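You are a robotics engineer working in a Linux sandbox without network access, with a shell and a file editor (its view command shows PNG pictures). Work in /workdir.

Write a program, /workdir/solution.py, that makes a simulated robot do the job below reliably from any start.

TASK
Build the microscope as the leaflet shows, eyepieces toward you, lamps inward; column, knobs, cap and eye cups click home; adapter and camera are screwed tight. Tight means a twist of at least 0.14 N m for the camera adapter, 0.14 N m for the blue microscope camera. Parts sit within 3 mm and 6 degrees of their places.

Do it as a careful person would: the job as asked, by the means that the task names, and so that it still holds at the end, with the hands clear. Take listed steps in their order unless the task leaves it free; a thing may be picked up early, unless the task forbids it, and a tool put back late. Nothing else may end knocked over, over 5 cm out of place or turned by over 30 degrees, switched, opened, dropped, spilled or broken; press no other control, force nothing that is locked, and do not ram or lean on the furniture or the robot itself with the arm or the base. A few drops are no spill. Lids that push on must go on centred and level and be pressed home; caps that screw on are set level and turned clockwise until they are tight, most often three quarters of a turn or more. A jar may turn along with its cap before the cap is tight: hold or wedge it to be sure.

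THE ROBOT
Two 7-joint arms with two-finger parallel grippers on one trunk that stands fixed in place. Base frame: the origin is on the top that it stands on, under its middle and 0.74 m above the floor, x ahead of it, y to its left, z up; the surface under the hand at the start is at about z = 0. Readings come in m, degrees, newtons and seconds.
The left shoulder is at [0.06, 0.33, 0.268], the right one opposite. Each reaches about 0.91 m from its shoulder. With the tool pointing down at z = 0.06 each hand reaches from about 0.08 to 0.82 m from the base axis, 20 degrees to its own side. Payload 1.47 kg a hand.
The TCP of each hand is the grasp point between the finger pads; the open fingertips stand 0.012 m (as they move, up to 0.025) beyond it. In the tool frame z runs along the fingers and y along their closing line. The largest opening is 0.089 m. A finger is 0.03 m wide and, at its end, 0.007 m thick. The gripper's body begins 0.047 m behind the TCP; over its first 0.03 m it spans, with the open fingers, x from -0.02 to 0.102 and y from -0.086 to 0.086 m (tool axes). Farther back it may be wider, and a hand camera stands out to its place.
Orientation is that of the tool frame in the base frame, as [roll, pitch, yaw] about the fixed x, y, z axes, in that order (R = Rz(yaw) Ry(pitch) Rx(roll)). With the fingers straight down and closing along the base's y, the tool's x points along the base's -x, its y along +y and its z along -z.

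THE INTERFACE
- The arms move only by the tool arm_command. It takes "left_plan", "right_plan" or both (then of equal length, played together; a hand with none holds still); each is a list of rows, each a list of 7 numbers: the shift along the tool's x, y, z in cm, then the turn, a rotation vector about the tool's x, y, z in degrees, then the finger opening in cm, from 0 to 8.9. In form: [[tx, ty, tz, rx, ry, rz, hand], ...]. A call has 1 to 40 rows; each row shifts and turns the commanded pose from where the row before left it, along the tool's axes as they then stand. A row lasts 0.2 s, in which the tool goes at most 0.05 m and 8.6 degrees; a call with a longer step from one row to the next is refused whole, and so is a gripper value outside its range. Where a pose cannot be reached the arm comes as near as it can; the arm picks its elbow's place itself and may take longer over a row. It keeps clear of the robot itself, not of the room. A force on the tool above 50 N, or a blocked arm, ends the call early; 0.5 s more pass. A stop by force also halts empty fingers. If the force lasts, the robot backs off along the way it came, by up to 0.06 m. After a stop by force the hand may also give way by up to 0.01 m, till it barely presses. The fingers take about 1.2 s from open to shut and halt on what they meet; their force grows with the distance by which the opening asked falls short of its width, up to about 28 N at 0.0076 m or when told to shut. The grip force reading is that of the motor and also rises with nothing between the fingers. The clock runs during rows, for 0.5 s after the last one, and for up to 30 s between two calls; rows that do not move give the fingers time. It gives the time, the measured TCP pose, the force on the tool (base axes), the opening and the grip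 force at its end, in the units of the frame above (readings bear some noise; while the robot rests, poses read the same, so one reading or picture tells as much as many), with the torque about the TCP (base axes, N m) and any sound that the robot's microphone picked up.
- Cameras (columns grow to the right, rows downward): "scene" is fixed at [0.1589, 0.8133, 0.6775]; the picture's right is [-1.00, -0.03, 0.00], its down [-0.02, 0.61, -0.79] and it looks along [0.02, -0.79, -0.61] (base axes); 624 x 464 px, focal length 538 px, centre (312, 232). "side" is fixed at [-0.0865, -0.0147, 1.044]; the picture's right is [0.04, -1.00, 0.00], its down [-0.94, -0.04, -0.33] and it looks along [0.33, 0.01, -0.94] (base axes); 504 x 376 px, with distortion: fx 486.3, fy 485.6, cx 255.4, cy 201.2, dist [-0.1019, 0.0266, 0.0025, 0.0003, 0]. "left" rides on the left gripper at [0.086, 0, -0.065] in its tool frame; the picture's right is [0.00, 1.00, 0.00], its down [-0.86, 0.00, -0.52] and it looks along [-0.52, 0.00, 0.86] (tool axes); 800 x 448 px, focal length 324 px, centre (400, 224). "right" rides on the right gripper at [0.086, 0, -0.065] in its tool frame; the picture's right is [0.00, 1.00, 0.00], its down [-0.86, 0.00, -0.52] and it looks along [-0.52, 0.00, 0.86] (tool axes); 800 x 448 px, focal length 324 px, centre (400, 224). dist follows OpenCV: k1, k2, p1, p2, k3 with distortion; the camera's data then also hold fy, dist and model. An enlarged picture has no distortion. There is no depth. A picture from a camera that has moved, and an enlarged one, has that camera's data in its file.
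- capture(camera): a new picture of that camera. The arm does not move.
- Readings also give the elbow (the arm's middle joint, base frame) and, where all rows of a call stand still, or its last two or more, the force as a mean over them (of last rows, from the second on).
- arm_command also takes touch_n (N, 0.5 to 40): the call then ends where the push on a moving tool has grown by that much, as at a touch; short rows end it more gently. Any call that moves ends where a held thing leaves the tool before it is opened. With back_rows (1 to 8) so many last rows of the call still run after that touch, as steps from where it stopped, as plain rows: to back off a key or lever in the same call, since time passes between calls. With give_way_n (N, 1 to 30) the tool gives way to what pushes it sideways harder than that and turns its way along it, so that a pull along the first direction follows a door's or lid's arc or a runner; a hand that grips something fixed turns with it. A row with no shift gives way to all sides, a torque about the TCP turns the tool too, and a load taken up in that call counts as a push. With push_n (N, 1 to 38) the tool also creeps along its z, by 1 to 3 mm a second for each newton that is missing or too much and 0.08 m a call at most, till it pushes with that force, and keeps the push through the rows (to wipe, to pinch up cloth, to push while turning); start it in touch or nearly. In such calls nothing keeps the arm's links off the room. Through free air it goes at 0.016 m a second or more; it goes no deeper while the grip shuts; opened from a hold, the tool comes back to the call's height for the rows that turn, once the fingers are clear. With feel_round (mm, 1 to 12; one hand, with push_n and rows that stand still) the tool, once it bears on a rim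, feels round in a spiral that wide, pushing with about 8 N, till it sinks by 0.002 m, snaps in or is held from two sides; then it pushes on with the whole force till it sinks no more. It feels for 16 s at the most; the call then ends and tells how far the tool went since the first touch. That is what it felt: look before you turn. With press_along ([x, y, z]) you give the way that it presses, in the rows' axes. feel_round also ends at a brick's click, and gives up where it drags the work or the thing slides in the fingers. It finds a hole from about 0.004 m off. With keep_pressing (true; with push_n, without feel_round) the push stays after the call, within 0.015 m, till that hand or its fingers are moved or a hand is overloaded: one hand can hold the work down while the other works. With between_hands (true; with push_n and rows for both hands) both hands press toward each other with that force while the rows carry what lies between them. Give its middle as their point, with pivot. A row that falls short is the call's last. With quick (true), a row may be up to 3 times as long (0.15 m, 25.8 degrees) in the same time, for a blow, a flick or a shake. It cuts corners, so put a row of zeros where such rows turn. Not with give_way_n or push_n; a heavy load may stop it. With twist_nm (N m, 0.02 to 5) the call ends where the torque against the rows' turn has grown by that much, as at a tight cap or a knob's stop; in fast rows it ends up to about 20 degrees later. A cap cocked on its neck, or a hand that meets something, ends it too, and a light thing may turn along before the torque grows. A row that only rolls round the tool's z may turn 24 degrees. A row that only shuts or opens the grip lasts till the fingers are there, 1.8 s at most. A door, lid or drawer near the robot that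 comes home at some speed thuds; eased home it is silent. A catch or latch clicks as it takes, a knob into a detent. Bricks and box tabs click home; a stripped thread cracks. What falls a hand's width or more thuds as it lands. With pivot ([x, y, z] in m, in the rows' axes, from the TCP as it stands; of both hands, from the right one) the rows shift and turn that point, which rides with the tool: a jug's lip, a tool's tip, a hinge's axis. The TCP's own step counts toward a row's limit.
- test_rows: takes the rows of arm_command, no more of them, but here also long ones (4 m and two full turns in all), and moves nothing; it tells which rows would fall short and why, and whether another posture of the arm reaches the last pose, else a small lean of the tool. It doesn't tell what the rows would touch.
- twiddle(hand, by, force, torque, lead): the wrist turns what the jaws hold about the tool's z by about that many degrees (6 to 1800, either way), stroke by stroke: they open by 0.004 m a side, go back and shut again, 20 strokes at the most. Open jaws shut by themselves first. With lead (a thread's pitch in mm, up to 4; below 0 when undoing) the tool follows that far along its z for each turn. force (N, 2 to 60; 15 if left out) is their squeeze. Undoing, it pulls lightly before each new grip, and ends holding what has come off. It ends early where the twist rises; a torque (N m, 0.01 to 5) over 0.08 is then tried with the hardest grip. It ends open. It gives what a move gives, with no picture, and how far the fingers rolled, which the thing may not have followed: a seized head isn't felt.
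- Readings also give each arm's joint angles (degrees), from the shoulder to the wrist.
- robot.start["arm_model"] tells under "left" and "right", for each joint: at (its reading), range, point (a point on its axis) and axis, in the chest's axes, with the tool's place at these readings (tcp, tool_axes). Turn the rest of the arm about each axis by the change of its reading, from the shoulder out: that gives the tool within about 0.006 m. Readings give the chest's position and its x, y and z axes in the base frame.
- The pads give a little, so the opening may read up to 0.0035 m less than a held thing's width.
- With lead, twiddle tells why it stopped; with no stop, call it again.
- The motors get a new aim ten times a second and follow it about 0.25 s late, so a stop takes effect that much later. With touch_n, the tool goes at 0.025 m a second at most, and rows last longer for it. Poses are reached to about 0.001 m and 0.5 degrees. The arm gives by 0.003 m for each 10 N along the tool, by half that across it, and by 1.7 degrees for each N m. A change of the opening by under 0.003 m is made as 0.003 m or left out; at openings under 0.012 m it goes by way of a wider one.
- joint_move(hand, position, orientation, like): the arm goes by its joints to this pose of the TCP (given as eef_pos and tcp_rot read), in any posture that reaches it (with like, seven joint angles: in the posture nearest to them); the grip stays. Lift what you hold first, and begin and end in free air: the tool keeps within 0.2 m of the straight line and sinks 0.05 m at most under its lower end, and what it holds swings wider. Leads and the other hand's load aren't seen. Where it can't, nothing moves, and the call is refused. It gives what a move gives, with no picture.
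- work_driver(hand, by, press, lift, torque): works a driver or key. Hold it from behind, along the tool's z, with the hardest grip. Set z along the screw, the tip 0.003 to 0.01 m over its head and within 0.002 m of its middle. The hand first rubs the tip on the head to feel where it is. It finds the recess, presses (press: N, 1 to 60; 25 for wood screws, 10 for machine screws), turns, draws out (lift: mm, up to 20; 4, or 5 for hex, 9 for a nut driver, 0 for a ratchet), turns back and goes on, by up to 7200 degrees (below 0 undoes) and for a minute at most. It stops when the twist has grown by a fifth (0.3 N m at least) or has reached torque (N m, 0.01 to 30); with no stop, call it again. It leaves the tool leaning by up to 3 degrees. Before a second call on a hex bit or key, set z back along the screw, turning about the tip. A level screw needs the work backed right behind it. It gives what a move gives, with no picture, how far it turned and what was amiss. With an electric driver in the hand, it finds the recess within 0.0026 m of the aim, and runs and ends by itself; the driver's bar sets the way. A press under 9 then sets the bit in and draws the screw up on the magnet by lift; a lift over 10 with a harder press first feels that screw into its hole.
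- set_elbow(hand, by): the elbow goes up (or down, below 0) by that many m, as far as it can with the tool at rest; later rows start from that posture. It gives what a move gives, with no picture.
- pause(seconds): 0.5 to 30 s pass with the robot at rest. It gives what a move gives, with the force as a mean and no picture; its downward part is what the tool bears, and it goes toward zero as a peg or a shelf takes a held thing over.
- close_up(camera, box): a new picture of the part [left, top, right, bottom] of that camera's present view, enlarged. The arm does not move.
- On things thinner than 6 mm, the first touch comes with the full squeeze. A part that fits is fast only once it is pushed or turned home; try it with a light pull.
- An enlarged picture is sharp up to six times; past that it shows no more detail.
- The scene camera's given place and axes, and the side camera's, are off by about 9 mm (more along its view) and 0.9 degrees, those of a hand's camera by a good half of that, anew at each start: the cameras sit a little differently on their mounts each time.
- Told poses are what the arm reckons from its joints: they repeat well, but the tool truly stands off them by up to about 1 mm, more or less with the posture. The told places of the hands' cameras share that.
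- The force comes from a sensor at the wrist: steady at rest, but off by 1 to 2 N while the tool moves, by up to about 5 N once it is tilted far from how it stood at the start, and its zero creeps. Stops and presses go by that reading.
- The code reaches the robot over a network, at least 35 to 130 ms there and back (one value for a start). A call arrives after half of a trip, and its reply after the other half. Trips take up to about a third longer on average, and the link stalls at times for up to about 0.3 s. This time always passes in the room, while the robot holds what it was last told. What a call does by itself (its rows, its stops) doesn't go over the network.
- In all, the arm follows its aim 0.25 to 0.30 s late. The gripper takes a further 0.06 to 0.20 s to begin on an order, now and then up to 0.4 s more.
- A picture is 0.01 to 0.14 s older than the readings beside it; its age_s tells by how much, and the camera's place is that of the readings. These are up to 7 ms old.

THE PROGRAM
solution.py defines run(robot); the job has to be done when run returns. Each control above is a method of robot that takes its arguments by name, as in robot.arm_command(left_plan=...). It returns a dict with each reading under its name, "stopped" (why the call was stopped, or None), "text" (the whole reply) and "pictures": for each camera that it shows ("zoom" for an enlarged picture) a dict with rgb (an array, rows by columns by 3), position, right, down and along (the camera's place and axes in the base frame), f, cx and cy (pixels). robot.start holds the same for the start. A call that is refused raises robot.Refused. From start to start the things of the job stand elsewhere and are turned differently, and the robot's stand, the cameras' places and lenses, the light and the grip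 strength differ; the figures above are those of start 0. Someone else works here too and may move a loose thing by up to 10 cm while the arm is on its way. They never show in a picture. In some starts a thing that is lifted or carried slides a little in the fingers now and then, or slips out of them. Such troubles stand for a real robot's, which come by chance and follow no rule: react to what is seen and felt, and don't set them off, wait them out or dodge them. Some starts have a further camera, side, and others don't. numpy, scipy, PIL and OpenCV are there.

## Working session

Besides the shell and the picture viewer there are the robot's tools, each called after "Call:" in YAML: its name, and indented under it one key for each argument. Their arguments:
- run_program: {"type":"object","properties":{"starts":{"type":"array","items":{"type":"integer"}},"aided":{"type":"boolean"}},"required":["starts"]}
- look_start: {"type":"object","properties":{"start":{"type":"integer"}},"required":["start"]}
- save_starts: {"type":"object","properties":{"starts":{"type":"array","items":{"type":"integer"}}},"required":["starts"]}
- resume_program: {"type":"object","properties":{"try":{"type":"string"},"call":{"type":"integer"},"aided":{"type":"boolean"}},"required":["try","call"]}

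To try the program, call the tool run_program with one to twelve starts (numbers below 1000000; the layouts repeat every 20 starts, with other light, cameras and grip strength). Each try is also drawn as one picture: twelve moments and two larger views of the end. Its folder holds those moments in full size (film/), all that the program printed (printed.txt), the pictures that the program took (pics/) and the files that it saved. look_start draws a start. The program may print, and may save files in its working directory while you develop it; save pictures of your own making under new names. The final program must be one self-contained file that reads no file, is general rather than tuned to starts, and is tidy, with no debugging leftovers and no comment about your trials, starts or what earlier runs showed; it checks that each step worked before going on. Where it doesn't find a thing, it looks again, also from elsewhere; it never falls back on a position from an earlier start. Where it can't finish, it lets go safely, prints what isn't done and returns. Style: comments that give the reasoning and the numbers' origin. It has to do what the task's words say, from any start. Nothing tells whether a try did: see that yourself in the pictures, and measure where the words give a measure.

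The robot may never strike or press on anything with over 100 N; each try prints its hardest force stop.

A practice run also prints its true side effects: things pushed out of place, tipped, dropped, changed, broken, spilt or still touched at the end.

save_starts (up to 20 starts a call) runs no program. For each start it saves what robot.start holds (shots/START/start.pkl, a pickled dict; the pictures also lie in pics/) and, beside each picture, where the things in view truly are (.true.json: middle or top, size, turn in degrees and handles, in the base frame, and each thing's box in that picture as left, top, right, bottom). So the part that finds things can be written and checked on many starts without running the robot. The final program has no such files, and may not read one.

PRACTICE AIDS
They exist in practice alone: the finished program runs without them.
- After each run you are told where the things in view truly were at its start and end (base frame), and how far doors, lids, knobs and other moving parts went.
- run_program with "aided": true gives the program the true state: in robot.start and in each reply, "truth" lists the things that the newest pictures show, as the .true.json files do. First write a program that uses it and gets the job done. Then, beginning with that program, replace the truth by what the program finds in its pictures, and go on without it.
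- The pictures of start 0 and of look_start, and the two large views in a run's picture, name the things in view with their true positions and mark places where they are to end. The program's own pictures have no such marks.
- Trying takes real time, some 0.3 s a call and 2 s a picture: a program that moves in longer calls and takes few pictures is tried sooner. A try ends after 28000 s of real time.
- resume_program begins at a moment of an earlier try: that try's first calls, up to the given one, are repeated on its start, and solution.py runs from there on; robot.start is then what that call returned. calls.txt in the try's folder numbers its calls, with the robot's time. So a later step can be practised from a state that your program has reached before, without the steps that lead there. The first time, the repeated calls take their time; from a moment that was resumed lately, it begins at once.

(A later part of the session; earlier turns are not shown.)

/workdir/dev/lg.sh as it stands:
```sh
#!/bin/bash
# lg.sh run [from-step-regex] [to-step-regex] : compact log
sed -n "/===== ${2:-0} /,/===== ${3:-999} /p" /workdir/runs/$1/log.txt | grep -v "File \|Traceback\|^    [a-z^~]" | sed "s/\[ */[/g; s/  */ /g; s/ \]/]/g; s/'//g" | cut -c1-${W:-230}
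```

```bash
cd /workdir; cat /tmp/a.txt; python3 dev/ev.py 034; grep "=====\|HEAD\|FIT\|CHOSE" runs/034_start7/log.txt | cut -c1-150
```

```text
stage plate FAIL(199,224)89:S S S S  | FAIL(228,227)89:S S S S  | 0:l22 | FAIL(227,145)90b:S S S S  | 0b:l15>0 l21 | 0:S l12 | FAIL(261,319)0: | 0b:l15>0 l11 | FAIL(299,168)90b:S S S S  | 0:l12 546s
right clip FAIL(253,329)89: | 56:l26>0 l24 | 179b:S S l30>90 l44>0 l24 | FAIL(235,334)89:S  | 89:S S S S l24 | FAIL(255,328)90: | FAIL(250,265)90: | 90b:S l15>0 l24 | FAIL(214,230)89:S S  | FAIL(256,231)89: 435s
column 89b:r14>0 l0 | 89b:r14>0 l0 | 0b:l44>0 l0 | 90:l45>0 l0 | 89:l44>0 l0 | 89b:S l29>0 l0 | 89b:r14>0 l0 | FAIL(363,174)89b:S S S S  | 89b:S l29>0 l0 | 89b:l14>0 l0 48s
spacer 0b:l30>0 l29 | 0:l30 | 0:l28 | 89b:l15>90 l30>0 l30 | 90b:l60>0 l30 | 90:l30>0 l29 | 90b:l30>90 l30>0 l29 | 0b:l14>0 l29 | 90:l60>0 l30 | 0b:l15>0 l29 56s
focus arm 9:l9 | 11b:l18>0 r0 | 90b:l32>90 l59>0 r0 | 89:l42>90 l45>0 l0 | 11:l11>0 l0 | 179:r45>90 l45>0 l0 | 90:l42>90 l45>0 l0 | 6b:S r38>0 r0 | 179:r44>90 l59>0 r0 | 2:l2 49s
left knob FAIL(337,80)0b: | 0:l0 | FAIL(350,43)179b: | FAIL(313,90)54b: | FAIL(326,62)90b: | FAIL(323,55)0b: | 0:l0 | 179b:S r0>180 l14>180 l14>180 l0 | 179:r0>180 l14>180 l14>180 l14>180 l0 | 0:l0 62s
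column cap 0b:l14>0 l0 | 179b:S S l45>90 l30>0 r0 | 0b:l15>0 l0 | 0:l0 | 0:l0 | 0b:l29>0 l0 | 0:l0 | FAIL(332,151)0b: | 90b:l30>90 l30>0 l0 | 90b:l30>0 r0 209s
left lamp 89:S S S S r0 | 89:r0>90 l30>0 r0 | 79:S S S S r0 | 89:l14>0 r0 | FAIL(283,-117)89: | 89b:r30>90 l30>0 l0 | 74:l15>0 r0 | 89:S r29>0 r0 | 91:r16>0 l0 | 89:l29>0 r0 33s
objective 82:l7>90 l30>0 l0 | 179:S r30>90 l30>0 l0 | 82b:r37>0 l0 | 0b:l15>0 l0 | 82:l7>90 l14>0 r0 | 82:l7>0 r0 | 0:l0 | 0:l0 | 82b:l60>90 l14>0 r0 | 82:l37>0 l0 109s
head 0:r0 | FAIL(392,-91)90:S S S S  | FAIL(415,-68)0: | FAIL(343,-122)148:S S S S  | FAIL(316,-120)63:S S S S  | 0:r0 | 170:l54>90 l44>0 l0 | 62:r47>0 l0 | 62b:l47>0 l0 | 0:r0 125s
camera adapter 0b:l15>0 l0 | 89:l0>90 r30>0 r0 | FAIL(324,57)0b: | 90b:l15>90 l30>0 l0 | 90:l44>90 l30>0 l0 | 90:l0>90 r30>0 r0 | 179b:r59>90 l30>0 l0 | 0:l0 | 0b:l15>0 l0 | FAIL(315,82)89b: 200s
camera 0:l0 | 89:r59>0 l0 | 89:l0>90 l30>0 l0 | 179:l60>90 r30>0 l0 | 0:l0 | 89:r29>0 l0 | 89:l14>0 l0 | 0:r0 | 90:l30>0 l0 | 90:r30>0 l0 77s
left eyepiece 89:l29>0 l0 | 0b:l44>0 l0 | 0:l0 | FAIL(205,42)89b: | 89b:l44>0 l0 | 89b:l44>0 l0 | 90:l30>0 l0 | 89:l15>90 l30>0 l0 | 89b:r44>0 l0 | 89:l14>90 l14>0 l0 92s
left eye cup 77:r12>90 r30>0 r16 | 77b:l42>90 l59>0 r16 | 77:r17>90 r30>0 r16 | 179:S S S S r24 | 77:S r17>0 r16 | 0:r16 | 0b:r29>0 l16 | 179:S S S S r16 | 77:S r12>90 r30>0 r16 | 0b:r29>0 l16 286s
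## 034_start7
11@384: r heard: thud]
13@542: r heard: pop]
13@593: l heard: snap, stopped in row 15 (left hand): the force on the tool passed its limit at 50 N
14@655: r heard: pop]
16@737: refused
16@739: l left OOR: row 1 (row 1: the arm would meet the other arm; short by 0.006 m and 0.0 degrees
16@739: The right eyepiece: the left hand fell 177 mm short.
16@741: refused
16@752: l left OOR: row 1 (row 1: the arm would meet the other arm; short by 0.013 m and 0.0 degrees
16@752: The right eyepiece: the left hand fell 67 mm short.
17@844: l heard: pop, snap, TOUCH]
18@903: search 9 calls [0.4 -0.1 9.3]->[1.7 0.1 2.6]
18@938: done [snap, snap, snap, snap, thud, pop, snap, pop, snap, pop, snap, snap, snap] []
383 ===== 11 objective real 0
415 CHOSE right lean 37/45 w 58 yaw 107 to -135 2.4s
436 CHOSE right lean 0/1 w 58 yaw 15 to -0 0.7s
469 FIT None [-0.5 -0.1  0.1 -0.   0.3 -0. ] 
469 ===== 12 head real 314
469 CHOSE right lean 0/1 w 56 yaw -0 to -0 0.1s
499 FIT None [ 0.   0.1  0.5 -0.  -0.1  0.3] head 0.4 -0.7
501 HEAD 0.3 -0.4
501 ===== 13 camera adapter real 455
501 CHOSE right lean 0/1 w 30 yaw -180 to -150 1.8s
577 FIT None [-0.5 -0.2 -0.7  0.1 -0.5 13.6] head -13.7 2.3
577 CHOSE left lean 0/0 w 0 yaw 0 to 0 1.7s
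594 ===== 14 camera real 964
594 CHOSE right lean 0/1 w 42 yaw 82 to 166 0.5s
673 FIT None [-3.2  2.6  1.7 -0.   0.1  3.9] head -13.7 -1.5
673 CHOSE left lean 0/0 w 0 yaw 0 to 0 2.1s
694 HEAD -1.8 0.6
694 ===== 15 left eyepiece real 1490
694 CHOSE left lean 0/36 w 30 yaw -0 to -2 2.2s
732 FIT None [-0.1 -0.2  0.8 -0.  -0.5  0.2] head -2.1 -0.4
732 ===== 16 right eyepiece real 1606
732 CHOSE left lean 0/36 w 30 yaw -180 to 178 0.9s
739 CHOSE left lean 0/36 w 30 yaw -180 to 178 0.1s
779 FIT None [-0.5 -0.   1.2 -0.   0.3 -0.3] head -1.7 -0.2
779 ===== 17 left eye cup real 1734
779 CHOSE right lean 24/19 w 36 yaw 0 to -29 13.7s
819 FIT None [-0.1  0.2  2.  -0.   0.1 -0. ] head -1.7 -0.2
819 CHOSE left lean 36/36 w 27 yaw 113 to 113 2.3s
845 CHOSE left lean 0/0 w 0 yaw 0 to 0 0.2s
863 ===== 18 right eye cup real 2071
863 CHOSE right lean 24/12 w 36 yaw 0 to -2 5.2s
906 FIT None [-0.6  0.1  2.2 -0.2  0.1 -0. ] head -1.7 -0.2
906 CHOSE left lean 36/36 w 27 yaw 178 to 178 2.3s
934 HEAD -0.6 0.4
```

View /workdir/runs/034_start7/film.png

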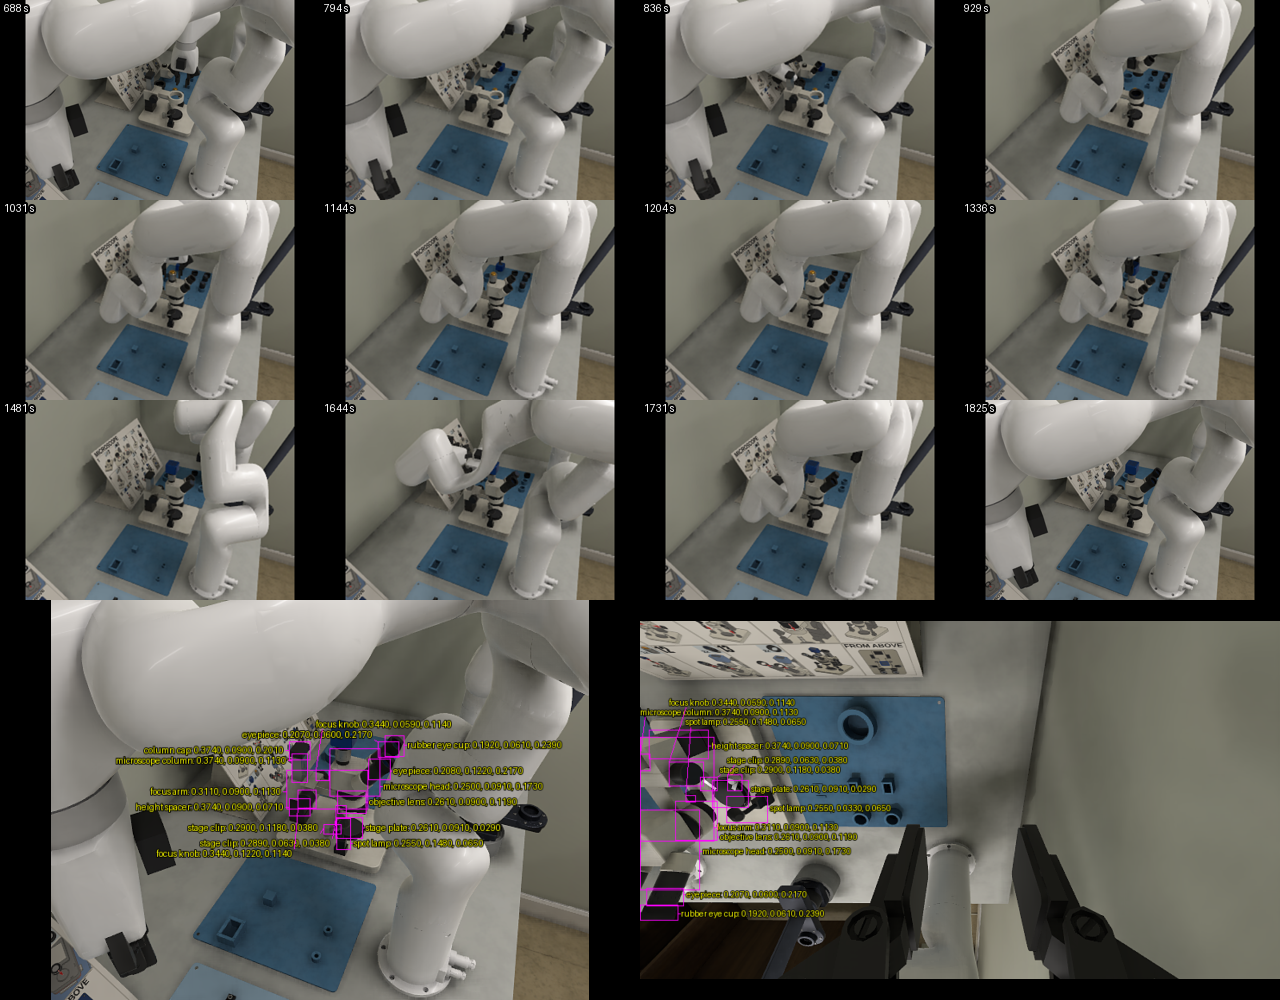

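```bash
cd /workdir; W=190 bash dev/lg.sh 034_start7 11 12 | head -70; W=190 bash dev/lg.sh 034_start7 13 14 | sed 's/{push_n: 2, give_way_n: 1.5, twist_nm: 0.08}/RUN/; s/q \[[^]]*\]//'
```

```text
383 ===== 11 objective real 0
384 r 1 t713 p [324.4 40.8 284.] y180 F [0.8 -0.2 -0.1] M [0.0, 0.07, 0.0] w88.8 [heard: thud]
385 r swing t720 p [363.9 10.8 279.2] y-90 F [0.9 -0.2 0.6] M [0.0, 0.03, -0.06] w88.8 q [58 18 -1 86 -16 103 148] 
387 r swing t721 p [283.4 81.5 280.2] y-90 F [1. -0.3 0.1] M [-0.02, 0.05, -0.06] w88.8 q [66 24 3 77 -13 108 158] 
389 r swing t725 p [429.4 -360.9 400.4] y-0 F [0.4 -0.1 0.2] M [-0.01, 0.02, 0.0] w88.8 q [-4 -19 0 108 0 91 -4] 
390 l 1 t727 p [299.8 619.6 349.] y50 F [0. 0.3 0.3] M [-0.04, 0.0, 0.0] w88.3 
391 l swing t731 p [364.2 70.9 279.4] y90 F [2.9 -0.3 0.4] M [-0.02, 0.36, 0.21] w88.3 q [50 4 2 104 -19 97 144] 
392 FIND objective lens [] [(0.39, 0.36, 169), (0.33, 0.33, 172), (0.22, 0.48, 120), (0.24, 0.42, 83)]
393 l swing t742 p [339.9 359.4 279.3] y90 F [3. 0. 0.4] M [-0.04, 0.38, 0.21] w88.3 q [20 -36 -1 143 -30 84 116] 
395 l swing t744 p [269.6 270.3 279.4] y90 F [3.1 0. 0.5] M [-0.07, 0.39, 0.23] w88.3 q [39 -38 2 143 -22 96 133] 
397 l swing t746 p [339.7 181. 279.7] y90 F [2.5 0.3 0.8] M [-0.09, 0.32, 0.18] w88.3 q [45 -15 0 125 -22 93 138] 
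399 l swing t748 p [270. 81.3 279.6] y90 F [3. 0.3 0.5] M [-0.1, 0.38, 0.21] w88.3 q [60 -7 1 116 -14 98 153] 
401 l swing t753 p [300.5 621.1 350.] y50 F [0. -0.1 0.5] M [0.01, -0.02, -0.01] w88.3 q [-49 -20 -1 116 0 83 0] 
402 r swing t757 p [329.3 40.1 279.5] y-90 F [0.5 -0.2 0.] M [-0.04, -0.02, -0.02] w88.8 q [62 19 1 84 -15 104 152] 
404 r swing t759 p [268.9 -50.3 280.2] y-90 F [0.6 0.2 0.3] M [-0.07, 0.0, -0.03] w88.8 q [61 -2 2 111 -14 99 154] 
406 r swing t760 p [339.6 -140.7 279.9] y-90 F [0.5 0. 0.3] M [-0.04, -0.01, -0.03] w88.8 q [48 -9 1 119 -20 94 142] 
408 r swing t762 p [269.7 -230.1 280.] y-90 F [0.9 0.3 -0.1] M [-0.11, 0.03, -0.06] w88.8 q [-5 -46 40 140 -1 91 112] 
409 FIND objective lens [array([229.4, -129. , 26. , -76.6, 56.4, 84.8])] [(0.59, 0.78, 84), (0.35, 0.68, 0), (0.29, 0.79, 116), (0.33, 0.68, 6)]
410 r swing t794 p [269.1 -159.6 280.2] y-90 F [0.9 0.3 0.4] M [-0.08, 0.04, -0.04] w88.8 q [34 -22 19 130 -13 95 141] 
412 r swing t796 p [229.3 -89.2 280.1] y-90 F [0.7 0.1 0.5] M [-0.05, 0.01, -0.03] w88.8 q [45 -13 19 122 -10 98 153] 
414 r swing t797 p [268.7 -18.9 279.7] y-90 F [0.8 0.2 0.3] M [-0.07, 0.03, -0.04] w88.8 q [56 3 9 104 -13 101 156] [LIKE [65. 3. 0. 104. -13. 101. 156.]]
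415 FIND objective lens [array([230.3, -129.5, 27.6, -75.4, 55.1, 85.7])] [(0.68, 0.7, 82), (0.34, 0.78, 57), (0.29, 0.71, 115), (0.21, 0.78, 123)]
415 CHOSE right lean 37/45 w 58 yaw 107 to -135 2.4s
416 r 1 t810 p [268.6 -19.2 279.9] y-90 F [0.5 0.2 0.4] M [-0.07, -0.01, -0.02] w72.0 
417 r swing t814 p [213.2 -76.8 156.6] y107 F [0.7 0.7 0.2] M [-0.14, 0.0, -0.06] w72.0 q [57 -3 17 134 -19 81 -25] [LIKE [74. -3. 0. 134. -20. 82. -24.]]
418 r 4 t816 p [213.6 -76.3 117.5] y107 F [0.5 0.4 0.1] M [-0.12, -0.02, -0.03] w72.0 
419 SEE objective lens [419] True met [0.93] moved [-0.1 -0.1 0.9 0.2 0.1 0.1] at [230.2 -129.7 28.5 -75.3 54.9 85.9]
420 r 17 {touch_n: 6} t820 p [213. -76.9 47.1] y107 F [0.6 0.6 0.4] M [-0.12, 0.0, -0.03] w72.0 
421 SEE objective lens [421] True met [0.99] moved [-0.1 -0.5 -0.5 0.4 0.2 -0.4] at [230.1 -130.1 28. -74.6 54.9 85.8]
421 SEE objective lens [419, 421] True met [0.95] moved [0.1 0.2 0.3 -0.3 -0.1 0.3] at [230.2 -129.9 28.3 -75.2 54.9 85.9]
422 r 1 t822 p [213.2 -76.8 47.2] y107 F [0.8 0.3 0.5] M [-0.08, 0.01, -0.02] w57.6 
423 r 4 {touch_n: 25} t823 p [213.5 -77. 55.1] y107 F [0.7 0.1 -0.6] M [-0.02, 0.02, -0.04] w57.6 
424 r 8 t827 p [214. -76. 215.] y107 F [0.7 0.1 -1.1] M [-0.07, 0.01, -0.03] w57.6 
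425 r swing t832 p [397.4 -50.4 222.5] y-135 F [1.1 0.5 -0.4] M [-0.07, -0.02, -0.04] w57.6 q [66 40 -38 72 11 119 162] 
426 r 7 t834 p [397.5 -50.4 101.2] y-135 F [1. 0.5 -1.] M [-0.11, 0.02, -0.03] w57.6 
427 HOLD 427 [1.0] moved [-0.4 0. 0.1 0. -0.2 0.]
428 r 9 {touch_n: 6} t836 p [398. -50.4 73.7] y-135 F [1.2 0.8 -0.4] M [-0.11, 0.01, -0.02] w57.6 
433 CREEP [0.5 -0. 0.] -> [-0.1 -0.4 0.] 0.4 p [397.4 -50.8 64.7] F [1.1 1. -0.3]
433 in off [0.2 0.2 2.4]
434 r 11 {touch_n: 5} t845 p [397.7 -50.4 63.3] y-135 F [0.8 0.6 1.] M [-0.12, 0.02, -0.02] w57.6 [TOUCH]
434 out off [-0.2 0.2 1.]
435 r 1 t846 p [397.7 -50.4 63.3] y-135 F [1.5 0.5 0.6] M [-0.08, 0.04, -0.06] w69.1 
436 r 5 t848 p [397.6 -50.7 133.] y-135 F [1.3 0.6 0.2] M [-0.12, 0.05, -0.05] w69.1 
436 CHOSE right lean 0/1 w 58 yaw 15 to -0 0.7s
437 r 1 t850 p [397.7 -50.7 132.9] y-135 F [1.2 0.6 0.6] M [-0.09, 0.02, -0.04] w72.0 
438 r 5 t852 p [397.1 -50.5 213.2] y-135 F [1.1 0.3 0.5] M [-0.07, 0.02, -0.06] w72.0 
439 r swing t855 p [389. -58.3 127.6] y15 F [1. 0.4 0.1] M [-0.08, 0.12, -0.01] w72.0 q [46 0 -6 135 0 45 25] [LIKE [40. 0. 0. 135. 0. 45. 25.]]
440 SEE objective lens [440] True met [0.98] moved [-0.6 -0.3 0.5 0. 0. -0.] at [389.3 -58.4 4.5 0. 0. -135.]
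441 r 16 {touch_n: 6} t859 p [389.1 -58.6 58.3] y15 F [0.3 0.1 0.2] M [-0.05, 0.01, 0.0] w72.0 
442 SEE objective lens [442] True met [0.94] moved [-0.3 -0.2 0.2 0. 0. -0.] at [388.9 -58.6 4.7 -0. 0. -135.]
442 SEE objective lens [440, 442] True met [0.93] moved [0.5 0.2 0.2 -0. 0. 0.] at [389.4 -58.4 4.9 -0. 0. -135.]
443 r 1 t861 p [389.4 -58.5 58.6] y15 F [0.9 0.1 0.4] M [-0.04, 0.1, 0.0] w57.6 
444 r 4 {touch_n: 25} t863 p [390. -58.5 66.] y15 F [0.7 0. -1.1] M [-0.03, 0.07, 0.0] w57.6 
445 r 5 t865 p [389.8 -58.2 146.4] y15 F [0.5 0.4 -0.8] M [-0.09, 0.04, 0.01] w57.6 
446 r swing t866 p [323.8 16. 276.8] y7 F [0.8 0.3 -0.8] M [-0.07, 0.1, 0.0] w57.6 q [51 -8 2 118 0 70 45] 
447 r swing t868 p [258.9 89.9 277.1] y-0 F [0.8 0.2 -0.8] M [-0.06, 0.09, 0.01] w57.6 q [56 -3 9 112 0 70 65] [LIKE [65. -3. 0. 112. -1. 70. 66.]]
448 l 1 t869 p [300.4 621.3 350.] y50 F [-0.1 0.2 0.2] M [-0.05, -0.03, 0.01] w40.1 
449 l swing t872 p [373.3 161.2 187.5] y90 F [-6.6 1.3 1.] M [0.08, -0.26, 0.98] w40.1 q [-13 -4 2 152 72 83 32] 
451 l 14 {touch_n: 4} t875 p [373.5 108.4 174.2] y89 F [-6.8 0.8 1.4] M [0.15, -0.25, 1.02] w40.1 
452 l 1 t876 p [372.2 108.3 174.] y90 F [-9.4 1.6 2.1] M [0.11, -0.16, 0.94] w19.9 
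453 l 3 t878 p [372.3 108.3 174.] y90 F [-12.7 3.3 6.9] M [0.15, -0.16, 0.96] w19.9 
454 l 3 t879 p [372.3 108.4 174.] y90 F [-12.2 1.5 9.2] M [0.16, -0.11, 0.96] w19.9 
455 l 3 t880 p [372.4 108.4 173.9] y90 F [-14.6 1.6 12.7] M [0.12, -0.06, 0.93] w19.9 
456 SEE focus arm [456] True met [0.75, 0.19, 0.75, 0.15, 0.17] moved [-2.2 -0.7 0.7 -0. 0. 0.3] at [373. 89.4 93.4 0.1 -0.9 -0.1]
457 r 3 t882 p [256.7 89.2 272.] y-0 F [0.9 0.2 -0.9] M [-0.05, 0.11, 0.0] w57.6 
458 r 16 {touch_n: 6} t886 p [259.1 89.7 204.5] y-0 F [0.8 0.1 -1.1] M [-0.04, 0.08, 0.01] w57.6 
459 SEE focus arm [456, 459] True met [0.78, 0.25, 0.3, 0.16, 0.15] moved [0.1 -0. 0.4 -0. 0. 0.] at [373. 89.4 93.8 0.1 -0.9 -0.1]
459 HOLD 459 [0.92] moved [-0.3 0.1 0. -0. 0.2 0.]
460 r 4 {touch_n: 5} t888 p [258.4 89.8 198.7] y-0 F [0.5 -0.2 -0.9] M [0.0, 0.04, 0.01] w57.6 
465 CREEP [-0.2 0.2 -0.] -> [-0.4 0.4 -0.] -0.2 p [258.4 90. 189.4] F [0.5 0.3 -0.7]
501 ===== 13 camera adapter real 455
501 CHOSE right lean 0/1 w 30 yaw -180 to -150 1.8s
502 r 1 t965 p [248.2 89.7 364.5] y180 F [0.4 0.2 -0.1] M [-0.05, 0.04, 0.0] w43.7 
503 r swing t967 p [312.9 -74.4 143.4] y-180 F [0.3 0.6 0.4] M [-0.11, 0.01, 0.01] w43.7  
504 r 4 t968 p [314.7 -73.9 103.1] y-180 F [0.7 0.1 0.] M [-0.03, 0.07, 0.0] w43.7 
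505 SEE camera adapter [505] True met [0.89] moved [0.7 0.3 -0.1 -0. 0. 0.] at [314.7 -73.7 3.9 -0. 0. 0.1]
506 r 18 {touch_n: 6} t973 p [314.8 -73.1 32.4] y-180 F [0.5 0.2 0.3] M [-0.05, 0.03, 0.0] w43.7 
507 SEE camera adapter [507] True met [0.93] moved [0.3 0.1 0.7 0. -0. -0.] at [315. -73.6 4.6 0. 0. 0.1]
507 SEE camera adapter [505, 507] True met [0.91] moved [-0.9 -0.1 0.6 0. 0. 0.] at [314.1 -73.7 5.2 0. 0. 0.1]
508 r 4 t974 p [313.8 -73.7 33.8] y-180 F [0.9 0.2 0.3] M [-0.06, 0.1, -0.01] w43.7 
509 r 1 t976 p [313.8 -73.6 34.6] y-180 F [0.3 0.3 -0.2] M [-0.09, 0.04, -0.01] w29.5 
510 r 4 {touch_n: 25} t977 p [313.7 -73.7 42.3] y-180 F [0.4 -0.1 -0.4] M [-0.01, 0.03, 0.0] w29.5 
511 r 4 t979 p [313.9 -74.1 82.2] y-180 F [0.2 0.3 -0.2] M [-0.07, 0.01, -0.01] w29.5 
512 r swing t981 p [295.4 7.4 332.7] y-165 F [0.6 0.2 -0.4] M [-0.06, 0.06, -0.01] w29.5  
513 r swing t982 p [277.8 89.6 332.9] y-150 F [0.5 0.5 -0.4] M [-0.11, 0.04, 0.0] w29.5  [LIKE [63. -1. 0. 101. -0. 80. -147.]]
514 l 3 t983 p [372.5 108.4 173.7] y90 F [-10.6 1.1 5.2] M [0.14, -0.24, 1.14] w19.9 
515 l 3 t984 p [372.6 108.3 173.8] y90 F [-12.9 3.5 9.] M [0.17, -0.2, 1.12] w19.9 
516 l 3 t986 p [372.7 108.4 173.7] y90 F [-14.7 1.6 12.1] M [0.15, -0.18, 1.19] w19.9 
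517 l 3 t987 p [372.7 108.4 173.7] y90 F [-14.5 1.6 11.9] M [0.14, -0.16, 1.15] w19.9 
518 l 3 t988 p [372.6 108.2 173.8] y90 F [-17.1 1.5 15.4] M [0.1, -0.15, 1.14] w19.9 
519 l 3 t989 p [372.6 108.2 173.8] y90 F [-17.1 1.7 15.4] M [0.11, -0.15, 1.12] w19.9 
520 l 3 t990 p [372.5 108.2 173.8] y90 F [-14.4 1.7 11.7] M [0.06, -0.16, 1.07] w19.9 
521 l 3 t992 p [372.5 108.2 173.8] y90 F [-14.4 1.6 11.6] M [0.06, -0.16, 1.07] w19.9 
522 SEE microscope head [522] True met [0.92] moved [0. 0.1 -0.2 -0. 0. -0.3] at [260.1 89.6 123.2 0. -0.9 -0.2]
523 r 3 t993 p [278.7 89.6 328.] y-150 F [0.4 0.4 -0.3] M [-0.09, 0.03, 0.0] w29.5 
524 r 17 {touch_n: 6} t997 p [278.8 88.4 260.5] y-150 F [0.3 -0.3 -0.7] M [0.02, 0.02, 0.0] w29.5 
525 SEE microscope head [522, 525] True met [0.91] moved [-0.1 -0. 0.4 -0. 0. -0.] at [260. 89.6 123.6 0. -0.9 -0.3]
525 HOLD 525 [0.95] moved [-0.4 0. -0. 0. -0.2 0.]
526 r 5 {touch_n: 5} t999 p [280.2 89.4 254.1] y-150 F [0.1 0.2 -0.3] M [-0.07, -0.01, 0.0] w29.5 
531 CREEP [0.7 0.3 0.] -> [-0. -0.3 -0.] -1.0 p [279.6 88.8 244.3] F [0.5 -0.1 -0.3]
532 r 1 t1007 p [279.6 88.7 244.3] y-150 F [0.3 0.2 0.2] M [-0.05, 0.02, -0.01] w33.6 
533 r 6 t1008 p [279.7 88.6 240.9] y-150 F [0.5 0.5 0.2] M [-0.1, 0.05, 0.0] w33.6 
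534 r 1 t1010 p [279.6 88.7 241.] y-150 F [0.3 0.6 0.5] M [-0.02, 0.05, -0.01] w29.5 
535 r 40 RUN t1022 p [280. 88.6 240.6] y50 F [1. 0.4 1.1] M [-0.05, 0.0, 0.02] w29.5  
536 r 30 RUN t1028 p [280. 88. 240.4] y-70 F [0.6 -1. 2.2] M [-0.07, 0.04, 0.01] w29.3  
537 r 14 {touch_n: 2} t1030 p [279.9 87.9 240.4] y-71 F [0.3 -0.3 0.] M [0.01, -0.04, 0.02] w29.3 [TOUCH]
538 r 1 t1032 p [279.9 87.9 240.4] y-71 F [0.2 0.1 0.] M [-0.04, 0.0, -0.01] w46.8 
539 r 12 t1034 p [279.9 88.1 239.9] y-160 F [0.2 0.4 0.] M [-0.09, 0.0, -0.01] w46.8 
540 r 3 t1036 p [279.7 88.2 240.9] y-161 F [0. 0.3 -0.3] M [-0.07, -0.03, -0.01] w46.8 
541 r 1 t1037 p [279.6 88.6 240.8] y-161 F [0. 0.5 0.4] M [0.07, 0.04, -0.02] w29.3 
542 r 40 RUN t1049 p [278.8 87.9 239.9] y39 F [-0.4 -0.3 2.7] M [-0.04, 0.06, 0.01] w29.3  [heard: pop]
543 r 27 RUN t1055 p [278.3 87.8 239.6] y-69 F [-0.6 -0.7 2.2] M [0.02, -0.03, 0.02] w29.3  
544 r 1 t1056 p [279.3 87.9 238.7] y-69 F [0.1 0.3 -0.1] M [-0.07, -0.01, -0.01] w46.3 
545 r 12 t1059 p [279. 88.2 239.] y-159 F [0.2 0.2 -0.1] M [-0.07, 0.01, -0.01] w46.3 
546 r 3 t1060 p [278.1 86.8 238.8] y-159 F [0.4 0.6 0.] M [-0.12, 0.03, -0.01] w46.3 
547 r 1 t1062 p [278. 87.3 239.1] y-159 F [0.3 -0.3 0.3] M [-0.1, 0.02, -0.03] w29.3 
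548 r 40 RUN t1075 p [278.1 87.7 238.4] y41 F [-0.6 -0.1 2.2] M [-0.06, -0.05, 0.02] w29.3  
549 r 28 RUN t1082 p [278. 87.2 238.] y-71 F [0.1 0.4 2.1] M [-0.15, 0.02, 0.01] w29.3  
550 r 1 t1083 p [278. 87.2 237.9] y-71 F [0.1 0.5 0.] M [-0.11, 0.0, -0.01] w46.8 
551 r 12 t1086 p [277.9 87.2 237.6] y-161 F [-0.2 -0.2 0.1] M [0.0, -0.05, -0.01] w46.8 
552 r 3 t1087 p [278.2 87.3 238.6] y-161 F [0.1 0.5 0.1] M [-0.1, 0.0, -0.01] w46.8 
553 r 1 t1089 p [278.2 87.3 238.6] y-161 F [0.2 -0.1 0.3] M [-0.05, 0.01, -0.01] w29.5 
554 r 40 RUN t1104 p [278.1 87.4 238.] y39 F [0.7 0.2 0.6] M [-0.03, 0.02, 0.02] w29.5  
555 r 27 RUN t1109 p [278.8 86.6 238.] y-55 F [-0.3 0.2 0.] M [0.01, -0.08, -0.02] w29.5  [stopped in row 25 (right hand): 
556 r 3 t1110 p [278.6 87.5 237.7] y-55 F [0.1 -1.3 0.1] M [-0.09, -0.13, -0.01] w29.5 
557 r 3 t1112 p [279. 89.4 238.1] y-54 F [0.6 -2.2 0.3] M [-0.16, -0.03, 0.04] w29.5 
558 r 3 t1113 p [278.9 89.6 238.1] y-54 F [0.8 -2.4 0.5] M [-0.18, -0.06, 0.05] w29.5 
559 r 3 t1114 p [278.9 91. 238.2] y-54 F [-0.1 -3.4 1.2] M [-0.25, -0.03, 0.07] w29.5 
560 r 3 t1115 p [278.7 90.9 238.4] y-54 F [0.8 -2.5 -0.2] M [-0.23, -0.02, 0.05] w29.5 
561 r 3 t1116 p [279.2 91.7 238.3] y-54 F [0.2 -4. 1.2] M [-0.29, 0.07, 0.08] w29.5 
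562 r 3 t1118 p [278.7 92.1 238.7] y-55 F [1. -3.2 -0.3] M [-0.33, 0.01, 0.07] w29.5 
563 r 3 t1119 p [278.6 92.8 238.8] y-55 F [-0.1 -4.6 1.4] M [-0.31, 0.04, 0.09] w29.5 
564 r 2 t1120 p [278.6 92.8 238.8] y-56 F [-1. -4.3 1.7] M [-0.35, 0.1, 0.13] w29.5 
565 r 2 t1121 p [278.9 92.7 238.8] y-58 F [-0.6 -4.3 1.6] M [-0.28, 0.01, 0.16] w29.5 
566 r 2 t1122 p [278.4 92.6 238.9] y-60 F [-0.6 -4.2 1.5] M [-0.39, 0.15, 0.15] w29.5 
567 r 2 t1123 p [278.7 92.6 238.9] y-62 F [-1.2 -4.2 1.1] M [-0.38, 0.06, 0.16] w29.5 
568 r 2 t1124 p [278.5 92.7 239.] y-64 F [-1. -4.4 1.9] M [-0.39, 0.11, 0.17] w29.5 
569 r 2 t1125 p [278.6 92.5 239.1] y-66 F [-1.4 -4.6 1.7] M [-0.35, 0.04, 0.18] w29.5 
570 r 2 t1126 p [278.4 92.9 239.4] y-68 F [-1.1 -4.5 1.9] M [-0.36, 0.11, 0.19] w29.5 
571 r 2 t1127 p [278.2 92.6 239.4] y-70 F [-1.1 -4.6 1.7] M [-0.38, 0.11, 0.18] w29.5 
572 r 2 t1128 p [278.4 92.6 239.6] y-72 F [-1. -5. 1.9] M [-0.28, 0.09, 0.19] w29.5 
573 r 2 t1129 p [278.1 93.1 239.6] y-74 F [-0.9 -5. 3.2] M [-0.39, 0.16, 0.22] w29.5 
574 r 9 t1131 p [278.8 87.5 238.3] y-74 F [-1.4 -1. 1.8] M [0.0, 0.08, 0.09] w29.5 
575 r 1 t1132 p [278.9 87.5 237.2] y-74 F [-0.3 0.2 0.2] M [-0.07, -0.06, 0.0] w41.5 
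576 r 5 t1134 p [278.1 86.3 307.6] y-74 F [0.1 0.5 0.1] M [-0.1, 0.0, 0.0] w41.5 
577 SEE microscope head [577] True met [0.13, 0.16, 0.12, 0.15, 0.14, 0.1, 0.49, 0.13, 0.46, 0.15, 0.15] moved [-0.9 -2.6 0.2 0.2 0. -13.6] at [259.9 92.1 123. 0.1 -0.9 -13.9]
577 SEE camera adapter [577] True met [0.94] moved [0.5 -1.7 -0.5 -0. -0.5 -0.] at [279.3 86.8 206.6 0.1 -1.4 -0.3]
577 FIT None [-0.5 -0.2 -0.7 0.1 -0.5 13.6] head -13.7 2.3
577 CHOSE left lean 0/0 w 0 yaw 0 to 0 1.7s
578 l 3 t1138 p [371.8 108.4 173.5] y88 F [-9.3 1.2 1.3] M [0.13, -0.54, 1.05] w19.9 
579 l 3 t1139 p [371.5 108.5 173.4] y87 F [-8.8 1.1 1.1] M [0.1, -0.6, 1.07] w19.9 
580 l 3 t1140 p [371.3 108.5 173.4] y87 F [-8.6 1. 1.1] M [0.13, -0.62, 1.12] w19.9 
581 l 3 t1142 p [371.3 108.5 173.4] y87 F [-8.7 1. 1.1] M [0.13, -0.62, 1.09] w19.9 
582 l 3 t1143 p [370.6 108.4 173.9] y87 F [-7.9 1.1 1.2] M [0.14, -0.69, 1.14] w19.9 
583 l 1 t1144 p [370.3 108.5 173.7] y89 F [-6.7 0.8 0.7] M [0.05, -0.26, 1.0] w39.6 
584 l 4 t1145 p [373.8 161.1 187.] y89 F [-6.9 0.7 1.2] M [0.12, -0.29, 1.03] w39.6 
585 r swing t1149 p [429.1 -360.2 400.6] y-0 F [-0.2 0.6 -0.1] M [-0.13, -0.05, 0.0] w41.5  
586 l 1 t1151 p [373.8 161. 186.9] y89 F [-7.2 0.7 1.1] M [0.1, -0.3, 1.08] w0.0 
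587 l 5 t1153 p [373.7 161.5 267.1] y89 F [-6.8 1.2 1.1] M [0.07, -0.28, 1.01] w0.0 
588 l swing t1155 p [372.8 90.6 300.8] y0 F [-0.8 0.3 0.] M [-0.05, -0.13, -0.01] w0.0  
589 SEE column cap [589] True met [0.55, 0.41, 0.8, 0.29, 0.29] moved [-6. -0. 1.7 -0.1 -0.2 0.2] at [366.8 89.6 196.4 0. -0.3 0.2]
590 l 14 {touch_n: 6} t1158 p [367.1 89.6 243.1] y0 F [-0.6 0.2 -0.1] M [-0.04, -0.09, 0.02] w0.0 
591 l 17 {touch_n: 3} t1162 p [367.6 89. 233.5] y0 F [-1.1 -0.1 1.] M [0.01, -0.11, -0.02] w0.0 [TOUCH]
592 l 21 {touch_n: 22} t1165 p [368.2 88.8 233.] y0 F [-0.7 -0.1 2.3] M [-0.02, -0.11, -0.01] w0.0 [TOUCH]
593 l 26 {touch_n: 29} t1169 p [369.2 88.9 232.1] y1 F [-2. 0.7 2.] M [0.03, -0.08, 0.01] w0.0 [heard: snap, stopped in row 15 (left hand): the force on the tool passed its limit at 50 N (th
594 l 5 t1171 p [373.3 89.5 300.5] y0 F [-0.8 -0.1 -0.2] M [0.01, -0.14, -0.01] w0.0 
594 ===== 14 camera real 964
```

```bash
cd /workdir; wc -l src/*; ls dev runs
```

```text
    85 src/p1_frames.py
   235 src/p2_shapes.py
   159 src/p3_kit.py
   268 src/p4_arm.py
   143 src/p5_vision.py
   138 src/p6_search.py
   283 src/p7_bench.py
   777 src/p8_job.py
  2088 total
dev:
a.txt
b.py
b.sh
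b.txt
d1.py
d2.py
d3.py
d4.py
dims.py
e1.py
ev.py
k10.py
k11.py
k12.py
k13.py
k14.py
k15.py
k16.py
k17.py
k2.py
k3.py
k4.py
k5.py
k6.py
k7.py
k8.py
k9.py
kin.py
lg.sh
lib0.py
m1.py
m2.py
m3.py
m4.py
m5.py
m6.py
m7.py
m8.py
mc.py
meas.py
mk.sh
mock.py
mont.py
off.py
s.py
t.py
t1.py
t2.py
t3.py
t4.py
t5.py
t6.py
t7.py
t8.py
v.py
w.py
x0.py
x1.py
x2.py
x3.py
x4.py
x5.py
x6.py
x7.py
x8.py

runs:
002_start1
003_start0
004_start0
005_start0
006_start0
007_start0
008_start0
009_start0
010_start0
011_start0
012_start0
013_start0
014_start0
014_start14
014_start17
014_start3
014_start6
014_start9
015_start0
015_start1
015_start14
015_start18
015_start3
015_start8
016_start0
016_start11
016_start16
016_start5
017_start0
018_start0
018_start1
018_start2
018_start3
019_start0
019_start1
019_start2
019_start3
020_start0
021_start0
022_start0
023_start0
024_start0
025_start0
026_start0
027_start0
028_start0
029_start0
030_start1
030_start3
030_start4
030_start7
031_start7
032_start7
033_start7
034_start7
```

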